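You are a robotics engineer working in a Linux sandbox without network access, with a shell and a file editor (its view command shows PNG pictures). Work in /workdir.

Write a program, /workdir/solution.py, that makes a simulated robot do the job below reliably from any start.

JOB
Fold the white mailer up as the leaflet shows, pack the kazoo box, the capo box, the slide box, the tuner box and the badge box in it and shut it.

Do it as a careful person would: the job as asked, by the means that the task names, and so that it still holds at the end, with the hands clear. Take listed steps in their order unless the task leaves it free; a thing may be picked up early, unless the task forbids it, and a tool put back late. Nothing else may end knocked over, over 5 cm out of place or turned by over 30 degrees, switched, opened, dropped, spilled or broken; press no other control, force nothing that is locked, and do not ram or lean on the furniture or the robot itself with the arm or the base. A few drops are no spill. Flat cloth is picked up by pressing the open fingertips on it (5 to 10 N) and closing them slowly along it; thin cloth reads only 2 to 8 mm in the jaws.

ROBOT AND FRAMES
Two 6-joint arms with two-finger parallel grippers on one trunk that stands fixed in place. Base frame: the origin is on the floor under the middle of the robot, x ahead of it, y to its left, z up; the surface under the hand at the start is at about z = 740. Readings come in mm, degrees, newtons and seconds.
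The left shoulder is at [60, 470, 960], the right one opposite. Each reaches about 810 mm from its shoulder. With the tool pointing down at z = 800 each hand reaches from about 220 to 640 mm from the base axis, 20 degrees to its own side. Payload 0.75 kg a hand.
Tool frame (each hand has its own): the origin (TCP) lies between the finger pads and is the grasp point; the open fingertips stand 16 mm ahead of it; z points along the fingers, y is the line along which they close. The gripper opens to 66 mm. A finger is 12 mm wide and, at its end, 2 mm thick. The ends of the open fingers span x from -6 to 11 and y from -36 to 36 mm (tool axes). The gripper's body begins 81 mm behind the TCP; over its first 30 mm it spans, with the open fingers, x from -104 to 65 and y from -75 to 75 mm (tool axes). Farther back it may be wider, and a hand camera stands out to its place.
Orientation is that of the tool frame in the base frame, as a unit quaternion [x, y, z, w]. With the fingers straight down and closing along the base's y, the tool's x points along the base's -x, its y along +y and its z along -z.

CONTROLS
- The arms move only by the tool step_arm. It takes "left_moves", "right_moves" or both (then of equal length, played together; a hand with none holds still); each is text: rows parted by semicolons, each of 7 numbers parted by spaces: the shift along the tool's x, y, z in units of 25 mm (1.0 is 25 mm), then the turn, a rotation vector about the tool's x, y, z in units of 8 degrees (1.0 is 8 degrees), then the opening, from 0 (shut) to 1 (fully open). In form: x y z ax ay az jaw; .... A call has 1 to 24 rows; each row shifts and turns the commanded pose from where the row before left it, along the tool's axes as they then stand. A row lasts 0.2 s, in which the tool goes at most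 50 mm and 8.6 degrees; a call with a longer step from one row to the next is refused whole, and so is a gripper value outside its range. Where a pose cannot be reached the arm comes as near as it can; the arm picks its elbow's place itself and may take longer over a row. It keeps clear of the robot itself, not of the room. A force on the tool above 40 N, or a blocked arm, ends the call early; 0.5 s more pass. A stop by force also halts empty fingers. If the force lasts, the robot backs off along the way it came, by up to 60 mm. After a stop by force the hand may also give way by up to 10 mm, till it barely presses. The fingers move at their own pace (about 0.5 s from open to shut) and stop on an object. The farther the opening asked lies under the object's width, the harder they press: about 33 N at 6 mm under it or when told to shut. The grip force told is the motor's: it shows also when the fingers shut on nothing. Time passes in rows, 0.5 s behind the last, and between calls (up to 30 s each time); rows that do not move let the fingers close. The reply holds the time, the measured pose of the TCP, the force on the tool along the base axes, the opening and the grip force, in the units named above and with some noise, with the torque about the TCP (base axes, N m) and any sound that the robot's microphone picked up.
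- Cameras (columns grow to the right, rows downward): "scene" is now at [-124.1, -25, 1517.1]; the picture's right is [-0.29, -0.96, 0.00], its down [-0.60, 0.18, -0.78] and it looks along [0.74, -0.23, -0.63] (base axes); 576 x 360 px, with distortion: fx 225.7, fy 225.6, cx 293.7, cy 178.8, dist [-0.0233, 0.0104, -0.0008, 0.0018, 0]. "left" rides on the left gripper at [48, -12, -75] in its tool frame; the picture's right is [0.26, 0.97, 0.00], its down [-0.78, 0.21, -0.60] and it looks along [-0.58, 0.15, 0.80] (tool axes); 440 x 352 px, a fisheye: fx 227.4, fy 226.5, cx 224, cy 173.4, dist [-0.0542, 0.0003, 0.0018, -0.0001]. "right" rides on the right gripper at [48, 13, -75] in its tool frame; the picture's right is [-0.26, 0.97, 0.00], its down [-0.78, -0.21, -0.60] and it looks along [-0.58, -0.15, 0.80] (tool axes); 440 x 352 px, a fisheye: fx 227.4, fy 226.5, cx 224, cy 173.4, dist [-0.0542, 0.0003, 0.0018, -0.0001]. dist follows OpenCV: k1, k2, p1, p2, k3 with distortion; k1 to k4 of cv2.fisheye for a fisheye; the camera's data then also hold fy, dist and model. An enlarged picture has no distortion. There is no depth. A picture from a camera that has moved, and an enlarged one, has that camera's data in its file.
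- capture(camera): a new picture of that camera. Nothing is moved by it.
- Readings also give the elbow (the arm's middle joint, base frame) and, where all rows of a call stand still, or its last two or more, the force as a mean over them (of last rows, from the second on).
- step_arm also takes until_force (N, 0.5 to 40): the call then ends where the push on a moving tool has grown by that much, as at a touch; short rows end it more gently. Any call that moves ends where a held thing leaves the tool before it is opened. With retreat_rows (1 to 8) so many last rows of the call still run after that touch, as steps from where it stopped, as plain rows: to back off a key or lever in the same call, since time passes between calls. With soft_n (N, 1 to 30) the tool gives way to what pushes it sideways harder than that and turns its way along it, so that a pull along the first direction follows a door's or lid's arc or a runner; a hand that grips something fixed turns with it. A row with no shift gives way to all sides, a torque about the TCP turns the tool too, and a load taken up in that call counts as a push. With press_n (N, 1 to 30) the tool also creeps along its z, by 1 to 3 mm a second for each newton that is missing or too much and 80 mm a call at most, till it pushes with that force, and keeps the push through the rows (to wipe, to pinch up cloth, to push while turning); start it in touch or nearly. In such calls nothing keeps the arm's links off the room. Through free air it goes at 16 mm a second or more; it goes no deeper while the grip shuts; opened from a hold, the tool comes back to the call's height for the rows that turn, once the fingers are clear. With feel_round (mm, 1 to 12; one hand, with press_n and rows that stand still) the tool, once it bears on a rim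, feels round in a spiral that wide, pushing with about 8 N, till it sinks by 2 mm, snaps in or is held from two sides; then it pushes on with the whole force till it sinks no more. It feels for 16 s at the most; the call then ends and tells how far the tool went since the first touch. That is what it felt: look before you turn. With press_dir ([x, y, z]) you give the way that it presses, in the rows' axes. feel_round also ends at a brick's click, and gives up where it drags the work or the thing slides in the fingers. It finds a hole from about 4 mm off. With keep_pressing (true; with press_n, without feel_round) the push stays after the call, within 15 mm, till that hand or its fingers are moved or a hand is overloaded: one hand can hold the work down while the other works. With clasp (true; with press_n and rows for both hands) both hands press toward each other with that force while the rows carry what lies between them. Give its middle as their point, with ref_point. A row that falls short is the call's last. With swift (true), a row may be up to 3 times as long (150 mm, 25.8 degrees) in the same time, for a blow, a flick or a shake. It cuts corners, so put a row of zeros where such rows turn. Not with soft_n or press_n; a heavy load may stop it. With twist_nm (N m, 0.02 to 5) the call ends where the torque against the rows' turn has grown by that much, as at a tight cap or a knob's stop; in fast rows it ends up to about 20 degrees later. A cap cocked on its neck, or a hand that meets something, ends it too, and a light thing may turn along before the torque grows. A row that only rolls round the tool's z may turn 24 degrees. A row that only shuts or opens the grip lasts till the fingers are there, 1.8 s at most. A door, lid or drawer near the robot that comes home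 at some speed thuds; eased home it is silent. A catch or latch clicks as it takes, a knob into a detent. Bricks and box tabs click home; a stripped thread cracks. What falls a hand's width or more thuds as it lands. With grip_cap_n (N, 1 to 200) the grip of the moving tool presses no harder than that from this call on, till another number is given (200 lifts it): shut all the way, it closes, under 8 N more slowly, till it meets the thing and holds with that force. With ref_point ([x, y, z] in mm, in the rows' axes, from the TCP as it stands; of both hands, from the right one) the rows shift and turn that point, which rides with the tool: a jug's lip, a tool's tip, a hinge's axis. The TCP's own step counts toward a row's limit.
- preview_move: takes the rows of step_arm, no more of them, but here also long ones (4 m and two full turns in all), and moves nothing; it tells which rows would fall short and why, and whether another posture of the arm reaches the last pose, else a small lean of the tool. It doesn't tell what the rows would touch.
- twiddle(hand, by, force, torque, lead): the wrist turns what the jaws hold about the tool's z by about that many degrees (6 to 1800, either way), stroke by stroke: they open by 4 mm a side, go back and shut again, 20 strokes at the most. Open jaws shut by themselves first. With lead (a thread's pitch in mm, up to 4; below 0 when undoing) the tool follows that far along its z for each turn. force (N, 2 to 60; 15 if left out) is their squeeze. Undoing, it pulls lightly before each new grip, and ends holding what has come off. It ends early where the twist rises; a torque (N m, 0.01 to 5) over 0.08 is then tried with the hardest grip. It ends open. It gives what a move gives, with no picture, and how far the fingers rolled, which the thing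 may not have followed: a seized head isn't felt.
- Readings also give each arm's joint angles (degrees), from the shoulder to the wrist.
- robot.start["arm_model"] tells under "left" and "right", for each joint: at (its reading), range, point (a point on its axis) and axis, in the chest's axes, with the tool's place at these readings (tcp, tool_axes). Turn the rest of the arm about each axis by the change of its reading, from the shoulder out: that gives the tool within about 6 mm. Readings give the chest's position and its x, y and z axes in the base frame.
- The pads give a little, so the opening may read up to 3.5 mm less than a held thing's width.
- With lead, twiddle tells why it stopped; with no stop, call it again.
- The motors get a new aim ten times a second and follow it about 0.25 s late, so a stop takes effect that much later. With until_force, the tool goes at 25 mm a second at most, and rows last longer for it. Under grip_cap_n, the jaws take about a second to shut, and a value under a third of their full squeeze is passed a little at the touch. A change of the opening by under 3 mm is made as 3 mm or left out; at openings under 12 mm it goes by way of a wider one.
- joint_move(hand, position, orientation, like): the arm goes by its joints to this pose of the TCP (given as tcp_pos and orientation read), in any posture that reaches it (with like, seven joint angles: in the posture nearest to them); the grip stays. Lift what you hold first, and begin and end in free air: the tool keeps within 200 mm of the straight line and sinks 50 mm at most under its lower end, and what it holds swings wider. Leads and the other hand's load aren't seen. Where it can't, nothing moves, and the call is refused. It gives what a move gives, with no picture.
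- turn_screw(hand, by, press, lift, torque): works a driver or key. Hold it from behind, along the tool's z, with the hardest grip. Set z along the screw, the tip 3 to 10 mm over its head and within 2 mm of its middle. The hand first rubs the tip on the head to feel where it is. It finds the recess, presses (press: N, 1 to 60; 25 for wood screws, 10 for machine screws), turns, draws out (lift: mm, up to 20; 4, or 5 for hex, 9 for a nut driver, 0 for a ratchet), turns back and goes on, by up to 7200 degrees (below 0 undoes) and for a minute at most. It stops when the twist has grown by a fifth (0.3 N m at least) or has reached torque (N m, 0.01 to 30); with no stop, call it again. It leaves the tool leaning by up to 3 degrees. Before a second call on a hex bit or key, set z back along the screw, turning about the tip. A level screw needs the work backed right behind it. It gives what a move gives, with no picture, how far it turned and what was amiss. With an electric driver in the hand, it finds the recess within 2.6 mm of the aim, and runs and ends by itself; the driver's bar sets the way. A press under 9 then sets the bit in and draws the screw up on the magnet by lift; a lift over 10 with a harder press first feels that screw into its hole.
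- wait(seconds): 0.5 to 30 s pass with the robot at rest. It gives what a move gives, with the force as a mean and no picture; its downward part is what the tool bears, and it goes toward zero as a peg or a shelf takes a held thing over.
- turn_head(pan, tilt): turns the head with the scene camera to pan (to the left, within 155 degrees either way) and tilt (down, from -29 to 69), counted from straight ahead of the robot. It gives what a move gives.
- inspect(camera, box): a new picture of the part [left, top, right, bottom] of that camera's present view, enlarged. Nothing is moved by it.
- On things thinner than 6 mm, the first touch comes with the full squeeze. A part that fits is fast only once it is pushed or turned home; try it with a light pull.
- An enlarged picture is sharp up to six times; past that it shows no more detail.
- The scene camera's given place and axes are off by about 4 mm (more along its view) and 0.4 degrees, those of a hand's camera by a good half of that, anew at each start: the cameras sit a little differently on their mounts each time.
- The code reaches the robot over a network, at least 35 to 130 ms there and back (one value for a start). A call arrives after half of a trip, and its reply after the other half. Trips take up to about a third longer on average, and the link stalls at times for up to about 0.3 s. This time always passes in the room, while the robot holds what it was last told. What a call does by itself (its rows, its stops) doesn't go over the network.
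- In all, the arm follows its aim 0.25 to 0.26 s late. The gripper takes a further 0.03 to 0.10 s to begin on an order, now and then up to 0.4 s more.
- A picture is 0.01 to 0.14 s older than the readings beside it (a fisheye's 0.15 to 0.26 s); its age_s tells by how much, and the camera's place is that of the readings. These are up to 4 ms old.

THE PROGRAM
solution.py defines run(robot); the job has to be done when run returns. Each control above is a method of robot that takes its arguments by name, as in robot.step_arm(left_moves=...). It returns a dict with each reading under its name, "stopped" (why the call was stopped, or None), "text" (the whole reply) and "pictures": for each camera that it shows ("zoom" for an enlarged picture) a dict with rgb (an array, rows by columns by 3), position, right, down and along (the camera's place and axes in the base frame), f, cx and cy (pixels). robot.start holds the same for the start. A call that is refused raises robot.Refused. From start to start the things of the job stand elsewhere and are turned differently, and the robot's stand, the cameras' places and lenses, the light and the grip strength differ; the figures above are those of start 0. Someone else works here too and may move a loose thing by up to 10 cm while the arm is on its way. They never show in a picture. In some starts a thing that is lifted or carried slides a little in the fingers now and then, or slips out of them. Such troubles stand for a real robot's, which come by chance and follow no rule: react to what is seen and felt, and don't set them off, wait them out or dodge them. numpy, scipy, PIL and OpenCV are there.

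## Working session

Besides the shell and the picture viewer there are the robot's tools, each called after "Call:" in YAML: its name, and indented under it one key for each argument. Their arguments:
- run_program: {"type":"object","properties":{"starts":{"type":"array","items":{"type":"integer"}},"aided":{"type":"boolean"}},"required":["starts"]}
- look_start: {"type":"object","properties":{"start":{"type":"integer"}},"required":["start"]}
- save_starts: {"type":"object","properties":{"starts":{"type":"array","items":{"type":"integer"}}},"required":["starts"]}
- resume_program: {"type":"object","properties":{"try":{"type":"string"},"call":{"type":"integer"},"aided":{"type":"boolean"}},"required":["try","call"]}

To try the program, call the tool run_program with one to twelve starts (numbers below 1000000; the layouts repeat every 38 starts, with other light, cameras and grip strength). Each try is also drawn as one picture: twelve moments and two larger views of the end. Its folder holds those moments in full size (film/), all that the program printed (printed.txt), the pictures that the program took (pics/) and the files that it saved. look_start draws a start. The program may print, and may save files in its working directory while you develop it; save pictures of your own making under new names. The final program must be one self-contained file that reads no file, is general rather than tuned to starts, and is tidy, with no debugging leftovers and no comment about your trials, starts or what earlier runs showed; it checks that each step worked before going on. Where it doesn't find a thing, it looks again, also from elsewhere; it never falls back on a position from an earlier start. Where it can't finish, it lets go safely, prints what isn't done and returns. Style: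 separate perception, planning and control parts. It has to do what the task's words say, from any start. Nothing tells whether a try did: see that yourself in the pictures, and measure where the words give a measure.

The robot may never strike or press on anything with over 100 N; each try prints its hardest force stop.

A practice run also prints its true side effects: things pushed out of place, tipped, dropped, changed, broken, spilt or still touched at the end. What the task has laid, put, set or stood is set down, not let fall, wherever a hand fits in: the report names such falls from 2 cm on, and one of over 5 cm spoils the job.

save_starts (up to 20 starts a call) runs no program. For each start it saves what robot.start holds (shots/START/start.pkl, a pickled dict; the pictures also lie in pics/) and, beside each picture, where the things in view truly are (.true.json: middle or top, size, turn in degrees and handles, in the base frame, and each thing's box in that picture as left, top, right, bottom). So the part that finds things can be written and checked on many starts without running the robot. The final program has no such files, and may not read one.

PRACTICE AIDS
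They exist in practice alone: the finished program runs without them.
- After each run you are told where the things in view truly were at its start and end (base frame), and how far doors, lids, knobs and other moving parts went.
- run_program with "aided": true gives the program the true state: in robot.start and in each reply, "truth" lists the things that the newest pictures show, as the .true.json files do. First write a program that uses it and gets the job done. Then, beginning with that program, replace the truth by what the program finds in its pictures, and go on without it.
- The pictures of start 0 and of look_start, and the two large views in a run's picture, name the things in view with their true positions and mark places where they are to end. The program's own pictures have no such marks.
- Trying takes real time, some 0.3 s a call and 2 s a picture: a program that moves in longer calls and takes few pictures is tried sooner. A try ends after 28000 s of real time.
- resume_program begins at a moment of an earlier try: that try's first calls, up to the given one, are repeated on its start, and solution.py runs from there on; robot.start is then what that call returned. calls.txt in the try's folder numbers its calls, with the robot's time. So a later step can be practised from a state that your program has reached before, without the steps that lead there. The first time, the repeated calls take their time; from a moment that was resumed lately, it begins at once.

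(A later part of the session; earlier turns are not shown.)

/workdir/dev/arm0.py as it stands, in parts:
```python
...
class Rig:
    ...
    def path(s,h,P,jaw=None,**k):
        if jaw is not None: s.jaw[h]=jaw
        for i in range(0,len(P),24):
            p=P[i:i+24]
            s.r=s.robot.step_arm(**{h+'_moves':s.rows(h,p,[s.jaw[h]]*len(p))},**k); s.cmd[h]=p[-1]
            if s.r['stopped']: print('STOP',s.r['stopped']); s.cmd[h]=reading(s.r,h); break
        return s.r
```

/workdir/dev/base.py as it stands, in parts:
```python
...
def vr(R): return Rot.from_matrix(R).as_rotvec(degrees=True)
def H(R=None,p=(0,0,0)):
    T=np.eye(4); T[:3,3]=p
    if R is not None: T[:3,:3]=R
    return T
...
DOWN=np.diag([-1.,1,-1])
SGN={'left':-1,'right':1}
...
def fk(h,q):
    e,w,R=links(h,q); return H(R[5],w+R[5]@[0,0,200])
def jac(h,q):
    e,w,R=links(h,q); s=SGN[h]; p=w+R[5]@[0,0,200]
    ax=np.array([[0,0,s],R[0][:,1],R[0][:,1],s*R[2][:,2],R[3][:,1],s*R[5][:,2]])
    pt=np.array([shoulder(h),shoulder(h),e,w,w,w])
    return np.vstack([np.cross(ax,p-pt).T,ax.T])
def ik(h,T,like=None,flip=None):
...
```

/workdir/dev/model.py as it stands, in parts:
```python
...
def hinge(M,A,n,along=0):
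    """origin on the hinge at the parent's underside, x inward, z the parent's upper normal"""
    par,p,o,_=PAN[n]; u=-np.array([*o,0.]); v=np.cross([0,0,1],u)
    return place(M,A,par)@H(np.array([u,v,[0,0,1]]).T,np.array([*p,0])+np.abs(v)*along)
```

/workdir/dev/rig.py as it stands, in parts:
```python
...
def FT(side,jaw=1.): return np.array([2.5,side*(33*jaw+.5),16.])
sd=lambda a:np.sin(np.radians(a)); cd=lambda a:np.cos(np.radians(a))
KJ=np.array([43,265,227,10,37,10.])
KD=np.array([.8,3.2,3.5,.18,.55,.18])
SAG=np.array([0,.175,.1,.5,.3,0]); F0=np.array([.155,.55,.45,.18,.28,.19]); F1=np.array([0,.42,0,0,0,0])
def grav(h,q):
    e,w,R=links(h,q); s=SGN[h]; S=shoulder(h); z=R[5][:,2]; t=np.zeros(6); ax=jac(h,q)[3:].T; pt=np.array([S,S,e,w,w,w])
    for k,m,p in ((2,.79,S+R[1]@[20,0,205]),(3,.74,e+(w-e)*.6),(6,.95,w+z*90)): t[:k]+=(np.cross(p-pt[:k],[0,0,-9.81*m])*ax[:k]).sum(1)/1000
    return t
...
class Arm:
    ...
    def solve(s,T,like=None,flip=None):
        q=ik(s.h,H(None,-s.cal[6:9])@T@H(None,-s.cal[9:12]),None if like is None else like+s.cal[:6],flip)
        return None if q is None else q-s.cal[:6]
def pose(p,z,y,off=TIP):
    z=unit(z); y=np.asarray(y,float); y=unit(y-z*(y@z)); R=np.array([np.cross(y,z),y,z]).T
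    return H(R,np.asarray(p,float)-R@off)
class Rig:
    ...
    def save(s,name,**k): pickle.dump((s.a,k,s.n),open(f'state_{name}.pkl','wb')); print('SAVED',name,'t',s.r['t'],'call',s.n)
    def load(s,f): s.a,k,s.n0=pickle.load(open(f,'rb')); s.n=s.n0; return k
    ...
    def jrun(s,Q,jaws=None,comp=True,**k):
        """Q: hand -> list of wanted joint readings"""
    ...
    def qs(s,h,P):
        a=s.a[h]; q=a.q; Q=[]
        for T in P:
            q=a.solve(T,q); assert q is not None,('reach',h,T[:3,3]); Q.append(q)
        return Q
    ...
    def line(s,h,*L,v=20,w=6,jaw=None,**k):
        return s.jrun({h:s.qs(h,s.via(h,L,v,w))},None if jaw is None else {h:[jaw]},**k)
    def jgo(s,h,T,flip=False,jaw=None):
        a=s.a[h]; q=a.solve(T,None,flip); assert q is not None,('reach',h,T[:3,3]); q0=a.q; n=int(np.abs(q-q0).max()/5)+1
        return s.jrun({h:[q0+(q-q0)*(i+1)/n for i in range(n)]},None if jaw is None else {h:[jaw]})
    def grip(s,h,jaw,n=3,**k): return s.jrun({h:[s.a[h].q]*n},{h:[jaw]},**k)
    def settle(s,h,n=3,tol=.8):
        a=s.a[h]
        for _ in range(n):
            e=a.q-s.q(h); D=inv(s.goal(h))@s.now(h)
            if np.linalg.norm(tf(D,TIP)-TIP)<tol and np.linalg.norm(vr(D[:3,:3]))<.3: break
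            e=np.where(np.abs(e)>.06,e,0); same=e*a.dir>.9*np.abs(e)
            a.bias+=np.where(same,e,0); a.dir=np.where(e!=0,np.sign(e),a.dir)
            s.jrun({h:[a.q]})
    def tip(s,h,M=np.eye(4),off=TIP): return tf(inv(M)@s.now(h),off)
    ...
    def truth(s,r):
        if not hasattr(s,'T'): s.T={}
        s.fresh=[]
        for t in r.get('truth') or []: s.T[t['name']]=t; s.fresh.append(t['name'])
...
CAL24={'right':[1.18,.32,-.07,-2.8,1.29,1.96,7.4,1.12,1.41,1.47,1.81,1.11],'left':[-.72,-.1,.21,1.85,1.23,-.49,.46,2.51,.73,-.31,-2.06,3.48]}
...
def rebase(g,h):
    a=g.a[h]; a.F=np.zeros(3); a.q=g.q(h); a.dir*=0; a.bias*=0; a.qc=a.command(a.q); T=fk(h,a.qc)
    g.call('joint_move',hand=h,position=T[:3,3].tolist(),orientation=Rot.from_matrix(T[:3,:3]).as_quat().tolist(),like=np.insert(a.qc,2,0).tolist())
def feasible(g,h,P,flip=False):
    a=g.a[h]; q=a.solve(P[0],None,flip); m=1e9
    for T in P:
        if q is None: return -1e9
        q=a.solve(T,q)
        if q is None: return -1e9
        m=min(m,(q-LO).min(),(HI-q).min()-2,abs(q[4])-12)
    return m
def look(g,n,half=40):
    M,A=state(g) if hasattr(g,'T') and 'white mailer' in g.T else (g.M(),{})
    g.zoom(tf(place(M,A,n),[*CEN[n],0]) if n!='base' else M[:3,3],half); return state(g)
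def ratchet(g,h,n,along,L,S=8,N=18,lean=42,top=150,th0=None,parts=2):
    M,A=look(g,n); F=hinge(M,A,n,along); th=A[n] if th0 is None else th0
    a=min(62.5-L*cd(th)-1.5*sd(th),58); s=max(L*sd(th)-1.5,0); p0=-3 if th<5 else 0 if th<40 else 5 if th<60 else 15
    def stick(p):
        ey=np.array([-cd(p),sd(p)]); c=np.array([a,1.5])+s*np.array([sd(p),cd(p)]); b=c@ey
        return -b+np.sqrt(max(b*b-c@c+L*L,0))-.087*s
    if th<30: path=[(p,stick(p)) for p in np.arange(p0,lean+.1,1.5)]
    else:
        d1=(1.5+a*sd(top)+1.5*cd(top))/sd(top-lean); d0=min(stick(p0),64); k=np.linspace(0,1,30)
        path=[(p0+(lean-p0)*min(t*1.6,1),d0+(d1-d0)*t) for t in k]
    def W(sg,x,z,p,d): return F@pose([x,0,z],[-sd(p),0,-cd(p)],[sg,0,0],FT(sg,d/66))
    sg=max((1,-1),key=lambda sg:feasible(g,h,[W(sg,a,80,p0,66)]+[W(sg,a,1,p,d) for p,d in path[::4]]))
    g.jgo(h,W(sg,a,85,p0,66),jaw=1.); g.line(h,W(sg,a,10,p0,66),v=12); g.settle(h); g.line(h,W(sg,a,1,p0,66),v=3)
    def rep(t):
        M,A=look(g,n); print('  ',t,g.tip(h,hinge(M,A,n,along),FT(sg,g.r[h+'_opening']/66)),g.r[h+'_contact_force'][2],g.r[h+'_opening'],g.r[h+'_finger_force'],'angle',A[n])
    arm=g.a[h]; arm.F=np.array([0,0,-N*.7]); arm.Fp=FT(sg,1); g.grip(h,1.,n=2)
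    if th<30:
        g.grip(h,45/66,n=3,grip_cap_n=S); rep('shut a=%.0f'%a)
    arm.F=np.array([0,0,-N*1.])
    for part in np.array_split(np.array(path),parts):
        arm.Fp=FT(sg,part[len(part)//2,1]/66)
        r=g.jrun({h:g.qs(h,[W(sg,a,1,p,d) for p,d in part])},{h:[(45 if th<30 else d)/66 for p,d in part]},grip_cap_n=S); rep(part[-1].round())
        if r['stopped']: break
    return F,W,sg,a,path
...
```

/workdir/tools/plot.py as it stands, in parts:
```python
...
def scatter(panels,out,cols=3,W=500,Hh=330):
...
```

Call:
run_program:
  starts: [24]
  aided: true

```text
start 24: the program ran to its end; ended at 110 s after 84 calls; force stops 0; side effects: none; picture: runs/025_start24/film.png
truly, at the start (base frame, mm): white mailer middle [394.0, -132.0, 741.0], turned -165.0 degrees; kazoo box middle [549.0, 202.0, 760.0], turned -100.0 degrees; white mailer inside top [395.0, -134.0, 743.0], turned -165.0 degrees; capo box middle [478.0, 219.0, 759.0], turned -107.0 degrees; slide box middle [407.0, 236.0, 761.0], turned -98.0 degrees; tuner box middle [342.0, 297.0, 760.0], turned -106.0 degrees; badge box middle [322.0, 211.0, 758.0], turned -99.0 degrees; white mailer front wall middle [364.0, -18.0, 741.0], turned to -0.0 degrees (shut 90.0, open 0.0); order board middle [434.0, 230.0, 744.0], turned -103.0 degrees; white mailer wall top middle [357.0, 11.0, 741.0], turned to -0.0 degrees (shut 90.0, open 0.0); white mailer inner wall middle [349.0, 39.0, 741.0], turned to -0.0 degrees (shut 90.0, open 0.0); white mailer right front ear middle [236.0, -52.0, 741.0], turned to -0.0 degrees (shut 90.0, open 0.0); white mailer right side middle [265.0, -166.0, 741.0], turned to 0.0 degrees (shut 90.0, open 0.0); white mailer left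 front ear middle [493.0, 15.0, 741.0], turned to -0.0 degrees (shut 90.0, open 0.0); white mailer left side middle [523.0, -99.0, 741.0], turned to 0.0 degrees (shut 90.0, open 0.0); white mailer back wall middle [424.0, -247.0, 741.0], turned to -0.0 degrees (shut 90.0, open 0.0)
truly, at the end (base frame, mm): white mailer middle [394.0, -132.0, 741.0], turned -165.0 degrees; kazoo box middle [549.0, 202.0, 760.0], turned -100.0 degrees; white mailer inside top [395.0, -134.0, 743.0], turned -165.0 degrees; capo box middle [478.0, 219.0, 759.0], turned -107.0 degrees; slide box middle [407.0, 236.0, 761.0], turned -98.0 degrees; tuner box middle [342.0, 297.0, 760.0], turned -106.0 degrees; badge box middle [322.0, 211.0, 758.0], turned -99.0 degrees; white mailer right lid wing middle [335.0, -390.0, 741.0], turned to 0.0 degrees (shut 90.0, open 0.0); white mailer lid flap middle [480.0, -461.0, 741.0], turned to 0.0 degrees (shut 90.0, open 0.0); white mailer lid middle [453.0, -356.0, 741.0], turned to 0.0 degrees (shut 90.0, open 0.0); white mailer right back ear middle [295.0, -280.0, 741.0], turned to 0.0 degrees (shut 90.0, open 0.0); white mailer back wall middle [424.0, -247.0, 741.0], turned to -0.0 degrees (shut 90.0, open 0.0); white mailer left lid wing middle [572.0, -328.0, 741.0], turned to 0.0 degrees (shut 90.0, open 0.0); order board middle [434.0, 230.0, 744.0], turned -103.0 degrees; white mailer right side middle [265.0, -166.0, 741.0], turned to 0.0 degrees (shut 90.0, open 0.0); white mailer left back ear middle [553.0, -212.0, 741.0], turned to 0.0 degrees (shut 90.0, open 0.0)
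truly, parts that move: white mailer front wall turns from 90 (shut) to 0 (open) degrees: -0 at the start, -0 to -0 on the way, -0 at the end; white mailer wall top turns from 90 (shut) to 0 (open) degrees: -0 at the start, -0 to -0 on the way, -0 at the end; white mailer inner wall turns from 90 (shut) to 0 (open) degrees: -0 at the start, -0 to -0 on the way, -0 at the end; white mailer right front ear turns from 90 (shut) to 0 (open) degrees: -0 at the start, -0 to -0 on the way, -0 at the end; white mailer right side turns from 90 (shut) to 0 (open) degrees: 0 at the start, 0 to 0 on the way, 0 at the end; white mailer left front ear turns from 90 (shut) to 0 (open) degrees: -0 at the start, -0 to -0 on the way, -0 at the end; white mailer left side turns from 90 (shut) to 0 (open) degrees: 0 at the start, 0 to 0 on the way, 0 at the end; white mailer back wall turns from 90 (shut) to 0 (open) degrees: -0 at the start, -0 to -0 on the way, -0 at the end
[ 0.2 -0.7  1.9] [-0.1  0.7 -0.8] [-0.3 -0.3 -0.7] [-0.7 -0.3 -1.7] [14.7, 17.9, 22.3, 25.5, 29.9, 28.1] [0.15, 0.01, 0.0, -0.11, -0.28, 0.13]
[-1.   3.2  1.1] [0.5 0.2 0.2] [ 0.5 -2.2  0.2] [ 1.2 -3.2 -2.5] [11.6, 13.0, 19.6, 26.6, 32.9] [-0.42, 0.15, -0.21, 0.1, -0.35, -0.26]
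[ 2.4 -2.7 -1. ] [-1.   0.4 -0.6] [1.1 0.7 3.3] [-0.2  1.4 -1. ] [8.0, 10.3, 12.1, 17.0, 19.4, 20.9] [0.02, -0.16, -0.21, -0.02, 0.15, -0.1]
[-0.7 -1.2  4.2] [ 0.6  0.1 -0.3] [ 1.6  2.  -0.3] [ 1.   2.2 -2.8] [7.0, 9.9, 15.0, 22.8, 25.2, 24.4] [0.15, 0.46, -0.73, -0.02, 0.22, 0.35]
[-0.8  3.   1.2] [1.6 1.5 2.4] [-0.2  1.4 -2.1] [0.5 2.5 0.6] [7.5, 10.4, 13.9, 20.0, 21.6, 21.5, 20.3] [0.15, 0.19, -0.04, -0.02, -0.23, 0.28]
[-2.2  0.3 -0.6] [2.5 0.8 0.4] [ 1.1  0.9 -1.2] [-0.7  0.8  0.6] [25.5, 29.7, 33.8] [0.15, 0.21, -0.51, 0.05, 0.22, -0.07]
```

```bash
cd /workdir; cat > tools/fr5.py <<'E'
import sys; sys.path[:0]=['/workdir/dev','/workdir/tools']
from rig import *; from plot import scatter
np.set_printoptions(precision=2)
L=[l for l in pickle.load(open('runs/025_start24/st.pkl','rb')) if l[0]=='right']
E=np.array([l[2]-l[1]-SAG*grav(l[0],l[2]) for l in L]); F=np.array([l[6] for l in L]); T=np.array([l[7] for l in L])
J=np.array([jac(l[0],l[2]) for l in L]); J[:,:3]/=1000
def test(name,Mx,Y):
    A=(Mx*E[:,None,:]).reshape(-1,6); y=Y.ravel(); c=np.linalg.lstsq(A,y,rcond=None)[0]; print(name,c,'rms %.2f of %.2f'%((y-A@c).std(),y.std()))
for lam in (0,.03,.05,.1):
    X=np.array([np.linalg.solve(j@j.T+lam**2*np.eye(6),j) for j in J]); test(f'full {lam} F',X[:,:3],F)
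tau=np.array([j.T@np.r_[f,t] for j,f,t in zip(J,F,T)]); ct=np.array([l[5].any() for l in L])
scatter([(f'J{j+1} tau vs err',[(E[ct,j],tau[ct,j],(0,0,255)),(E[~ct,j],tau[~ct,j],(255,0,0))]) for j in range(6)],'view/a.png')
print('ik-joint',np.std([ik(l[0],l[9],l[8])-l[8] for l in L],0),np.std([l[9][:3,3]-fk(l[0],l[8])[:3,3] for l in L],0))
for l,e in list(zip(L,E))[:24]: print(e,l[4].round(),l[2]-l[3],l[5],l[6])
E
python3 tools/fr5.py
```

```text
full 0 F [ 2.36  1.73  1.78 -0.67 -0.25 -0.12] rms 6.29 of 9.56
full 0.03 F [ 2.41  1.84  1.94 -0.73 -0.2  -0.15] rms 6.19 of 9.56
full 0.05 F [ 2.5   2.01  2.2  -0.8  -0.11 -0.2 ] rms 6.05 of 9.56
full 0.1 F [ 2.86  2.57  3.2  -1.01  0.25 -0.34] rms 5.68 of 9.56
ik-joint [0.04 0.05 0.09 0.09 0.08 0.11] [0.29 0.27 0.32]
[ 0.35  0.57 -1.15 -0.2   1.28  0.34] [-1. -1.  1.  1. -1. -1.] [ 0.2  -0.27 -0.69 -0.02  1.    0.15] [0. 0. 0.] [7.8, -0.3, -1.2]
[-0.08 -1.27 -0.47  0.05  0.56 -0.12] [-1.  1.  1.  1. -1. -1.] [-0.23 -0.39 -0.02  0.23  0.28 -0.31] [0. 0. 0.] [3.4, 0.7, 3.6]
[-0.31 -0.78 -0.43  0.29  0.43 -0.32] [ 1.  1.  1. -1. -1.  1.] [-0.15  0.49  0.02  0.11 -0.13 -0.13] [0. 0. 0.] [-1.0, -0.9, 2.4]
[-0.11  0.88 -0.4   0.    0.25 -0.18] [ 1. -1.  1. -1.  1.  1.] [ 0.19  0.38  0.04 -0.29  0.25  0.14] [0. 0. 0.] [5.3, -1.0, -4.9]
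[ 0.16  1.02 -0.42 -0.08  0.42 -0.08] [-1. -1.  1.  1. -1. -1.] [ 0.15  0.14  0.03 -0.01 -0.14 -0.15] [0. 0. 0.] [5.3, 0.3, -3.9]
[-0.24 -0.82 -0.36  0.43  0.32 -0.67] [-1.  1.  1.  1. -1. -1.] [-0.24  0.09  0.09  0.5  -0.23 -0.73] [0. 0. 0.] [3.4, -0.1, 3.4]
[-0.31 -1.08 -0.28  0.63  0.65 -0.8 ] [-1.  1.  1.  1. -1. -1.] [-0.31 -0.17  0.13  0.7   0.1  -0.86] [0. 0. 0.] [3.6, -0.2, 3.4]
[-0.23 -1.11 -0.3   0.44  0.11 -0.51] [-1.  1.  1.  1. -1. -1.] [-0.23  0.01  0.26  0.47 -0.42 -0.57] [ 0.  0. -4.] [-0.5, 0.3, 14.7]
[-0.23 -1.3  -0.46  0.48  0.09 -0.5 ] [-1.  1.  1.  1. -1. -1.] [-0.23  0.02  0.26  0.47 -0.42 -0.57] [ 0.  0. -8.] [1.9, -1.2, 17.9]
[-0.06 -1.66 -0.59 -0.03 -0.02  0.23] [-1.  1.  1.  1. -1. -1.] [-0.06  0.04  0.27 -0.08 -0.5   0.16] [  0.   0. -12.] [3.1, -0.8, 22.3]
[-0.06 -2.14 -0.72  0.   -0.12  0.12] [-1.  1.  1.  1. -1. -1.] [-0.06  0.05  0.3  -0.08 -0.58  0.06] [  0.   0. -16.] [-0.5, -0.1, 25.5]
[-0.29 -1.65 -0.01 -0.32  1.74 -0.05] [-1.  1.  1.  1. -1. -1.] [-0.07  0.06  0.31  0.04 -0.65 -0.11] [  5.   0. -16.] [-9.2, -5.5, 29.9]
[-1.88 -2.31 -0.71 -2.03 -0.57 -0.43] [-1.  1.  1.  1. -1. -1.] [-0.14 -0.05  0.4   0.34 -0.67 -0.42] [  0.   5. -16.] [7.1, -23.3, 28.1]
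[ 0.26  1.12  0.34 -0.05 -0.32  0.15] [-1. -1. -1.  1.  1. -1.] [ 0.26  0.29 -0.11  0.02 -0.32  0.09] [ 0.  0. -0.] [-0.8, 0.8, -6.0]
[-0.15 -0.73  0.42  0.65 -0.46 -0.24] [ 1.  1. -1. -1.  1.  1.] [ 0.16  0.24 -0.03  0.36 -0.46  0.08] [ 0.  0. -0.] [-8.7, 0.2, -1.3]
[ 0.14 -1.37 -0.13  0.53  0.63 -0.62] [ 1.  1.  1. -1. -1.  1.] [ 0.45 -0.37  0.32  0.24  0.07 -0.3 ] [ 0.  0. -0.] [1.3, -1.2, 3.1]
[ 0.51 -1.09  0.55  0.29  0.6   0.02] [-1.  1. -1. -1. -1.  1.] [ 0.51  0.29  0.1  -0.24 -0.02  0.64] [ 0.  0. -0.] [-7.3, 0.8, 2.2]
[ 0.57  0.85  0.66 -0.28  0.3   0.45] [-1. -1. -1.  1. -1. -1.] [ 0.06  0.23  0.11 -0.45 -0.32  0.69] [ 0.  0. -0.] [-0.6, 0.5, -4.6]
[ 0.38  0.71  0.69  0.16 -0.24  0.07] [-1. -1. -1.  1.  1. -1.] [-0.19 -0.14  0.03  0.44 -0.3  -0.38] [ 0.  0. -0.] [-1.5, 1.0, -5.5]
[-0.   -1.24  0.17  0.59  0.36 -1.1 ] [-1.  1. -0. -1. -1.  1.] [-0.57 -0.07 -0.1   0.51 -0.26 -1.17] [ 0.  0. -0.] [-5.8, 1.1, 3.3]
[ 0.03 -0.93  0.24  0.35  0.77 -0.37] [-1.  1. -1. -1. -1.  1.] [-0.54  0.24 -0.39  0.27  0.15 -0.44] [ 0.  0. -0.] [-7.2, 0.5, 4.1]
[-0.09 -1.11  0.04 -0.45  0.63 -0.22] [-1.  1. -1. -1. -1.  1.] [-0.66  0.32 -0.4   0.34 -0.24 -0.27] [ 0.  0. -4.] [-3.0, 1.3, 11.6]
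[-0.28 -1.38 -0.22 -0.8   0.81 -0.32] [-1.  1. -1. -1. -1.  1.] [-0.85  0.31 -0.47  0.85 -0.3  -0.36] [ 0.  0. -8.] [-1.5, -4.4, 13.0]
[-0.29 -1.83 -0.42 -1.58  1.04 -0.16] [-1.  1. -1. -1. -1.  1.] [-0.87  0.32 -0.48  0.94 -0.31 -0.18] [  0.   0. -12.] [-0.6, -3.6, 19.6]
```

View /workdir/view/a.png

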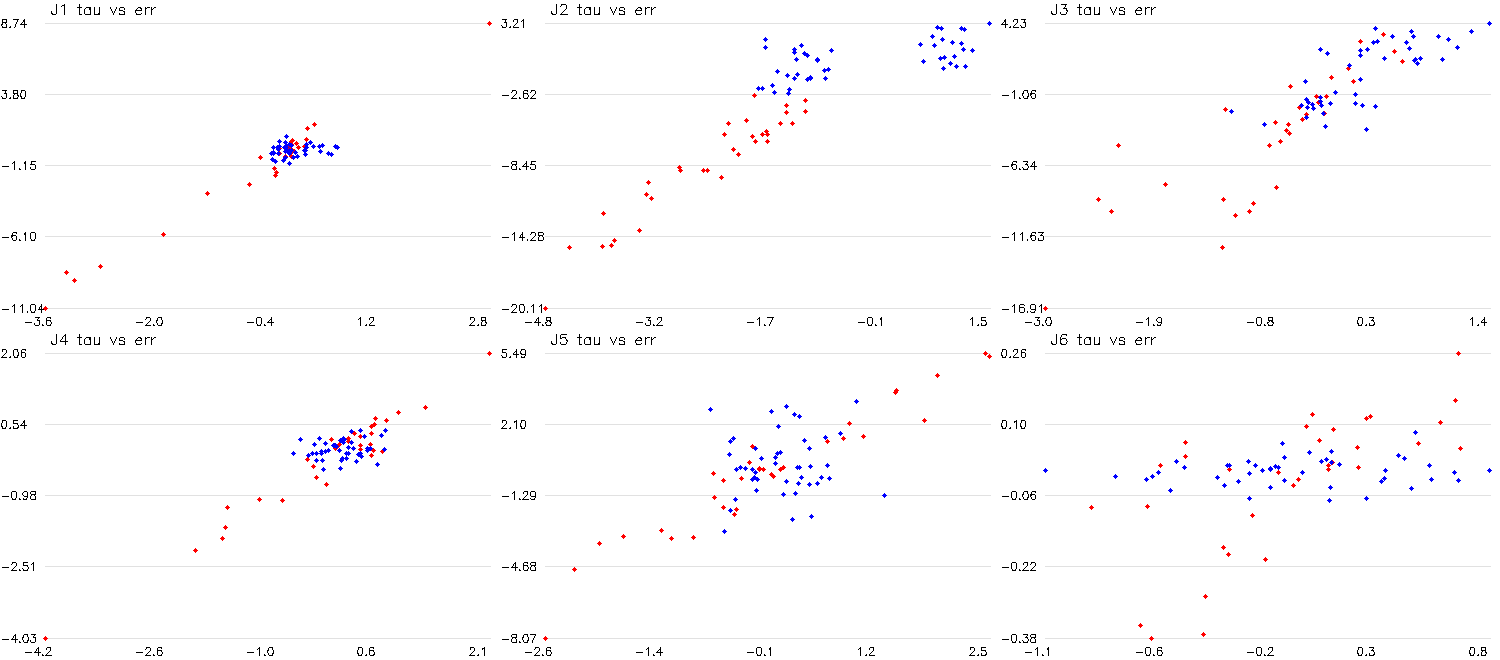

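```bash
cd /workdir; python3 - <<'E'
s=open('dev/rig.py').read()
s=s.replace("KD=np.array([.8,3.2,3.5,.18,.55,.18])","KD=np.array([2.9,4.4,5,1.,2.3,.45])")
s=s.replace("a.bias+=np.where(same,e,0)","a.bias+=np.where(same,e*.7,0)").replace("def settle(s,h,n=3,tol=.8)","def settle(s,h,n=2,tol=1.2)").replace("np.linalg.norm(vr(D[:3,:3]))<.3","np.linalg.norm(vr(D[:3,:3]))<.6")
s=s.replace("q0=a.q; n=int(np.abs(q-q0).max()/5)+1","q0=a.q; n=int(np.abs(q-q0).max()/5)+1; a.bias*=0")
i=s.index("def ratchet(")
s=s[:i]+'''def ratchet(g,h,n,along,L,S=10,N=18,lean=42,top=0,th0=None,parts=2,amax=58):
    M,A=look(g,n); F=hinge(M,A,n,along); th=A[n] if th0 is None else th0; arm=g.a[h]
    a=min(62.5-L*cd(th)-1.5*sd(th),amax); s=max(L*sd(th)-1.5,0); p0=-3.5 if th<5 else 0
    def stick(p):
        ey=np.array([-cd(p),sd(p)]); c=np.array([a,1.5])+s*np.array([sd(p),cd(p)]); b=c@ey
        return min(-b+np.sqrt(max(b*b-c@c+L*L,0))-.087*s,66)
    d1=(1.5+a*sd(top)+1.5*cd(top))/sd(top-lean) if top else 0
    ps=np.arange(p0,lean+.1,1.5)
    if th<50: path=[(p,max(stick(p),d1)) for p in ps]
    else: path=[(p,66+(max(d1,45)-66)*p/lean) for p in ps]
    if top: path+=[(lean,d) for d in np.arange(path[-1][1]-1,d1-.5,-1.)]
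    def W(sg,x,z,p,d): return F@pose([x,0,z],[-sd(p),0,-cd(p)],[sg,0,0],FT(sg,d/66))
    sg=max((1,-1),key=lambda sg:feasible(g,h,[W(sg,a,80,p0,66)]+[W(sg,a,1,p,d) for p,d in path[::4]]))
    g.jgo(h,W(sg,a,95,p0,66),jaw=1.); g.line(h,W(sg,a,s+14,p0,66),v=12); g.settle(h); g.line(h,W(sg,a,1,p0,66),v=4)
    def rep(t):
        M,A=look(g,n); print('  ',t,g.tip(h,hinge(M,A,n,along),FT(sg,g.r[h+'_opening']/66)),F[:3,:3].T@g.r[h+'_contact_force'],g.r[h+'_opening'],g.r[h+'_finger_force'],'angle',A[n])
    arm.F=np.array([0,0,-N*.6]); arm.Fp=FT(sg,1)
    if th<5:
        for p in np.arange(p0,0,.6):
            g.jrun({h:g.qs(h,[W(sg,a,1,p,66)]*2)}); t=F[:3,1]@g.r[h+'_ft_torque']; print('   lev',p.round(1),'%.2f'%t,g.r[h+'_contact_force'][2],g.r[h+'_opening'])
            if t<-.1: break
        path=[x for x in path if x[0]>p]
    else: g.grip(h,1.,n=2)
    arm.F=np.array([0,0,-N*1.])
    if not top: g.grip(h,45/66,n=3,grip_cap_n=S); rep('shut a=%.0f'%a)
    for part in np.array_split(np.array(path),parts):
        r=g.jrun({h:g.qs(h,[W(sg,a,1,p,d) for p,d in part])},{h:[(d-(12 if not top else 3))/66 for p,d in part]},grip_cap_n=S); rep(part[-1].round())
        if r['stopped']: break
    p=part[-1][0]; d=g.r[h+'_opening']; arm.F=np.array([0,0,-3.]); g.stops=0
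    ds=np.linspace(d,66,int((66-d)/4)+2); g.jrun({h:g.qs(h,[W(sg,a,3,p,x) for x in [d]+list(ds)])},{h:[d/66]*2+list(ds/66)})
    arm.F=np.zeros(3); g.line(h,W(sg,a+4,100,p,66),v=15,jaw=1.)
    M,A=look(g,n); print('rest',n,A[n],M[:2,3])
'''
open('dev/rig.py','w').write(s)
E
cat > solution.py <<'E'
import sys; sys.path.insert(0,'/workdir/dev')
from rig import *
def run(robot):
    g=Rig(robot); g.truth(robot.start); M=g.M()
    for h in SGN: g.a[h].cal=np.array(CAL24[h]); rebase(g,h)
    L,R='left','right'; h=R; a=g.a[h]
    g.jgo(L,H(DOWN,[250,350,1000]))
    n='left side'
    for i in range(6):
        M,A=look(g,n); th=A[n]
        if th<27: ratchet(g,h,n,30,52.3,S=10,N=18,lean=32 if th<5 else 45)
        else: ratchet(g,h,n,30,52.3,S=12 if th<50 else 25,N=18,lean=40,top=120 if th<50 else 145 if th<70 else 160,parts=5)
        g.save(str(i))
E
python3 tools/dry.py 24
```

```text
dry ok 85 calls 415 rows
```

```bash
cd /workdir; ls; ls dev tools runs; cat solution.py; wc -l dev/*.py
```

```text
dev
pics
runs
shots
solution.py
start0
tools
view
dev:
__pycache__
arm0.py
base.py
fit0.py
model.py
rig.py

runs:
003_start0
004_start0
005_start0
006_start0
007_start22
007_start24
008_start24
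009_start24
010_start24
011_start24
012_start24
013_start24
014_start24
015_start24
016_start24
017_start24
018_start24
019_start24
020_start24
021_start24
022_start24
023_start24
024_start0
024_start2
025_start24

tools:
cal1.py
cal2.py
cal3.py
dry.py
fr2.py
fr3.py
fr4.py
fr5.py
geo.py
lib0.py
mont.py
plot.py
rect.py
stiff.py
summ.py
top.py
import sys; sys.path.insert(0,'/workdir/dev')
from rig import *
def run(robot):
    g=Rig(robot); g.truth(robot.start); M=g.M()
    for h in SGN: g.a[h].cal=np.array(CAL24[h]); rebase(g,h)
    L,R='left','right'; h=R; a=g.a[h]
    g.jgo(L,H(DOWN,[250,350,1000]))
    n='left side'
    for i in range(6):
        M,A=look(g,n); th=A[n]
        if th<27: ratchet(g,h,n,30,52.3,S=10,N=18,lean=32 if th<5 else 45)
        else: ratchet(g,h,n,30,52.3,S=12 if th<50 else 25,N=18,lean=40,top=120 if th<50 else 145 if th<70 else 160,parts=5)
        g.save(str(i))
   21 dev/arm0.py
   71 dev/base.py
   45 dev/fit0.py
   27 dev/model.py
  186 dev/rig.py
  350 total
```

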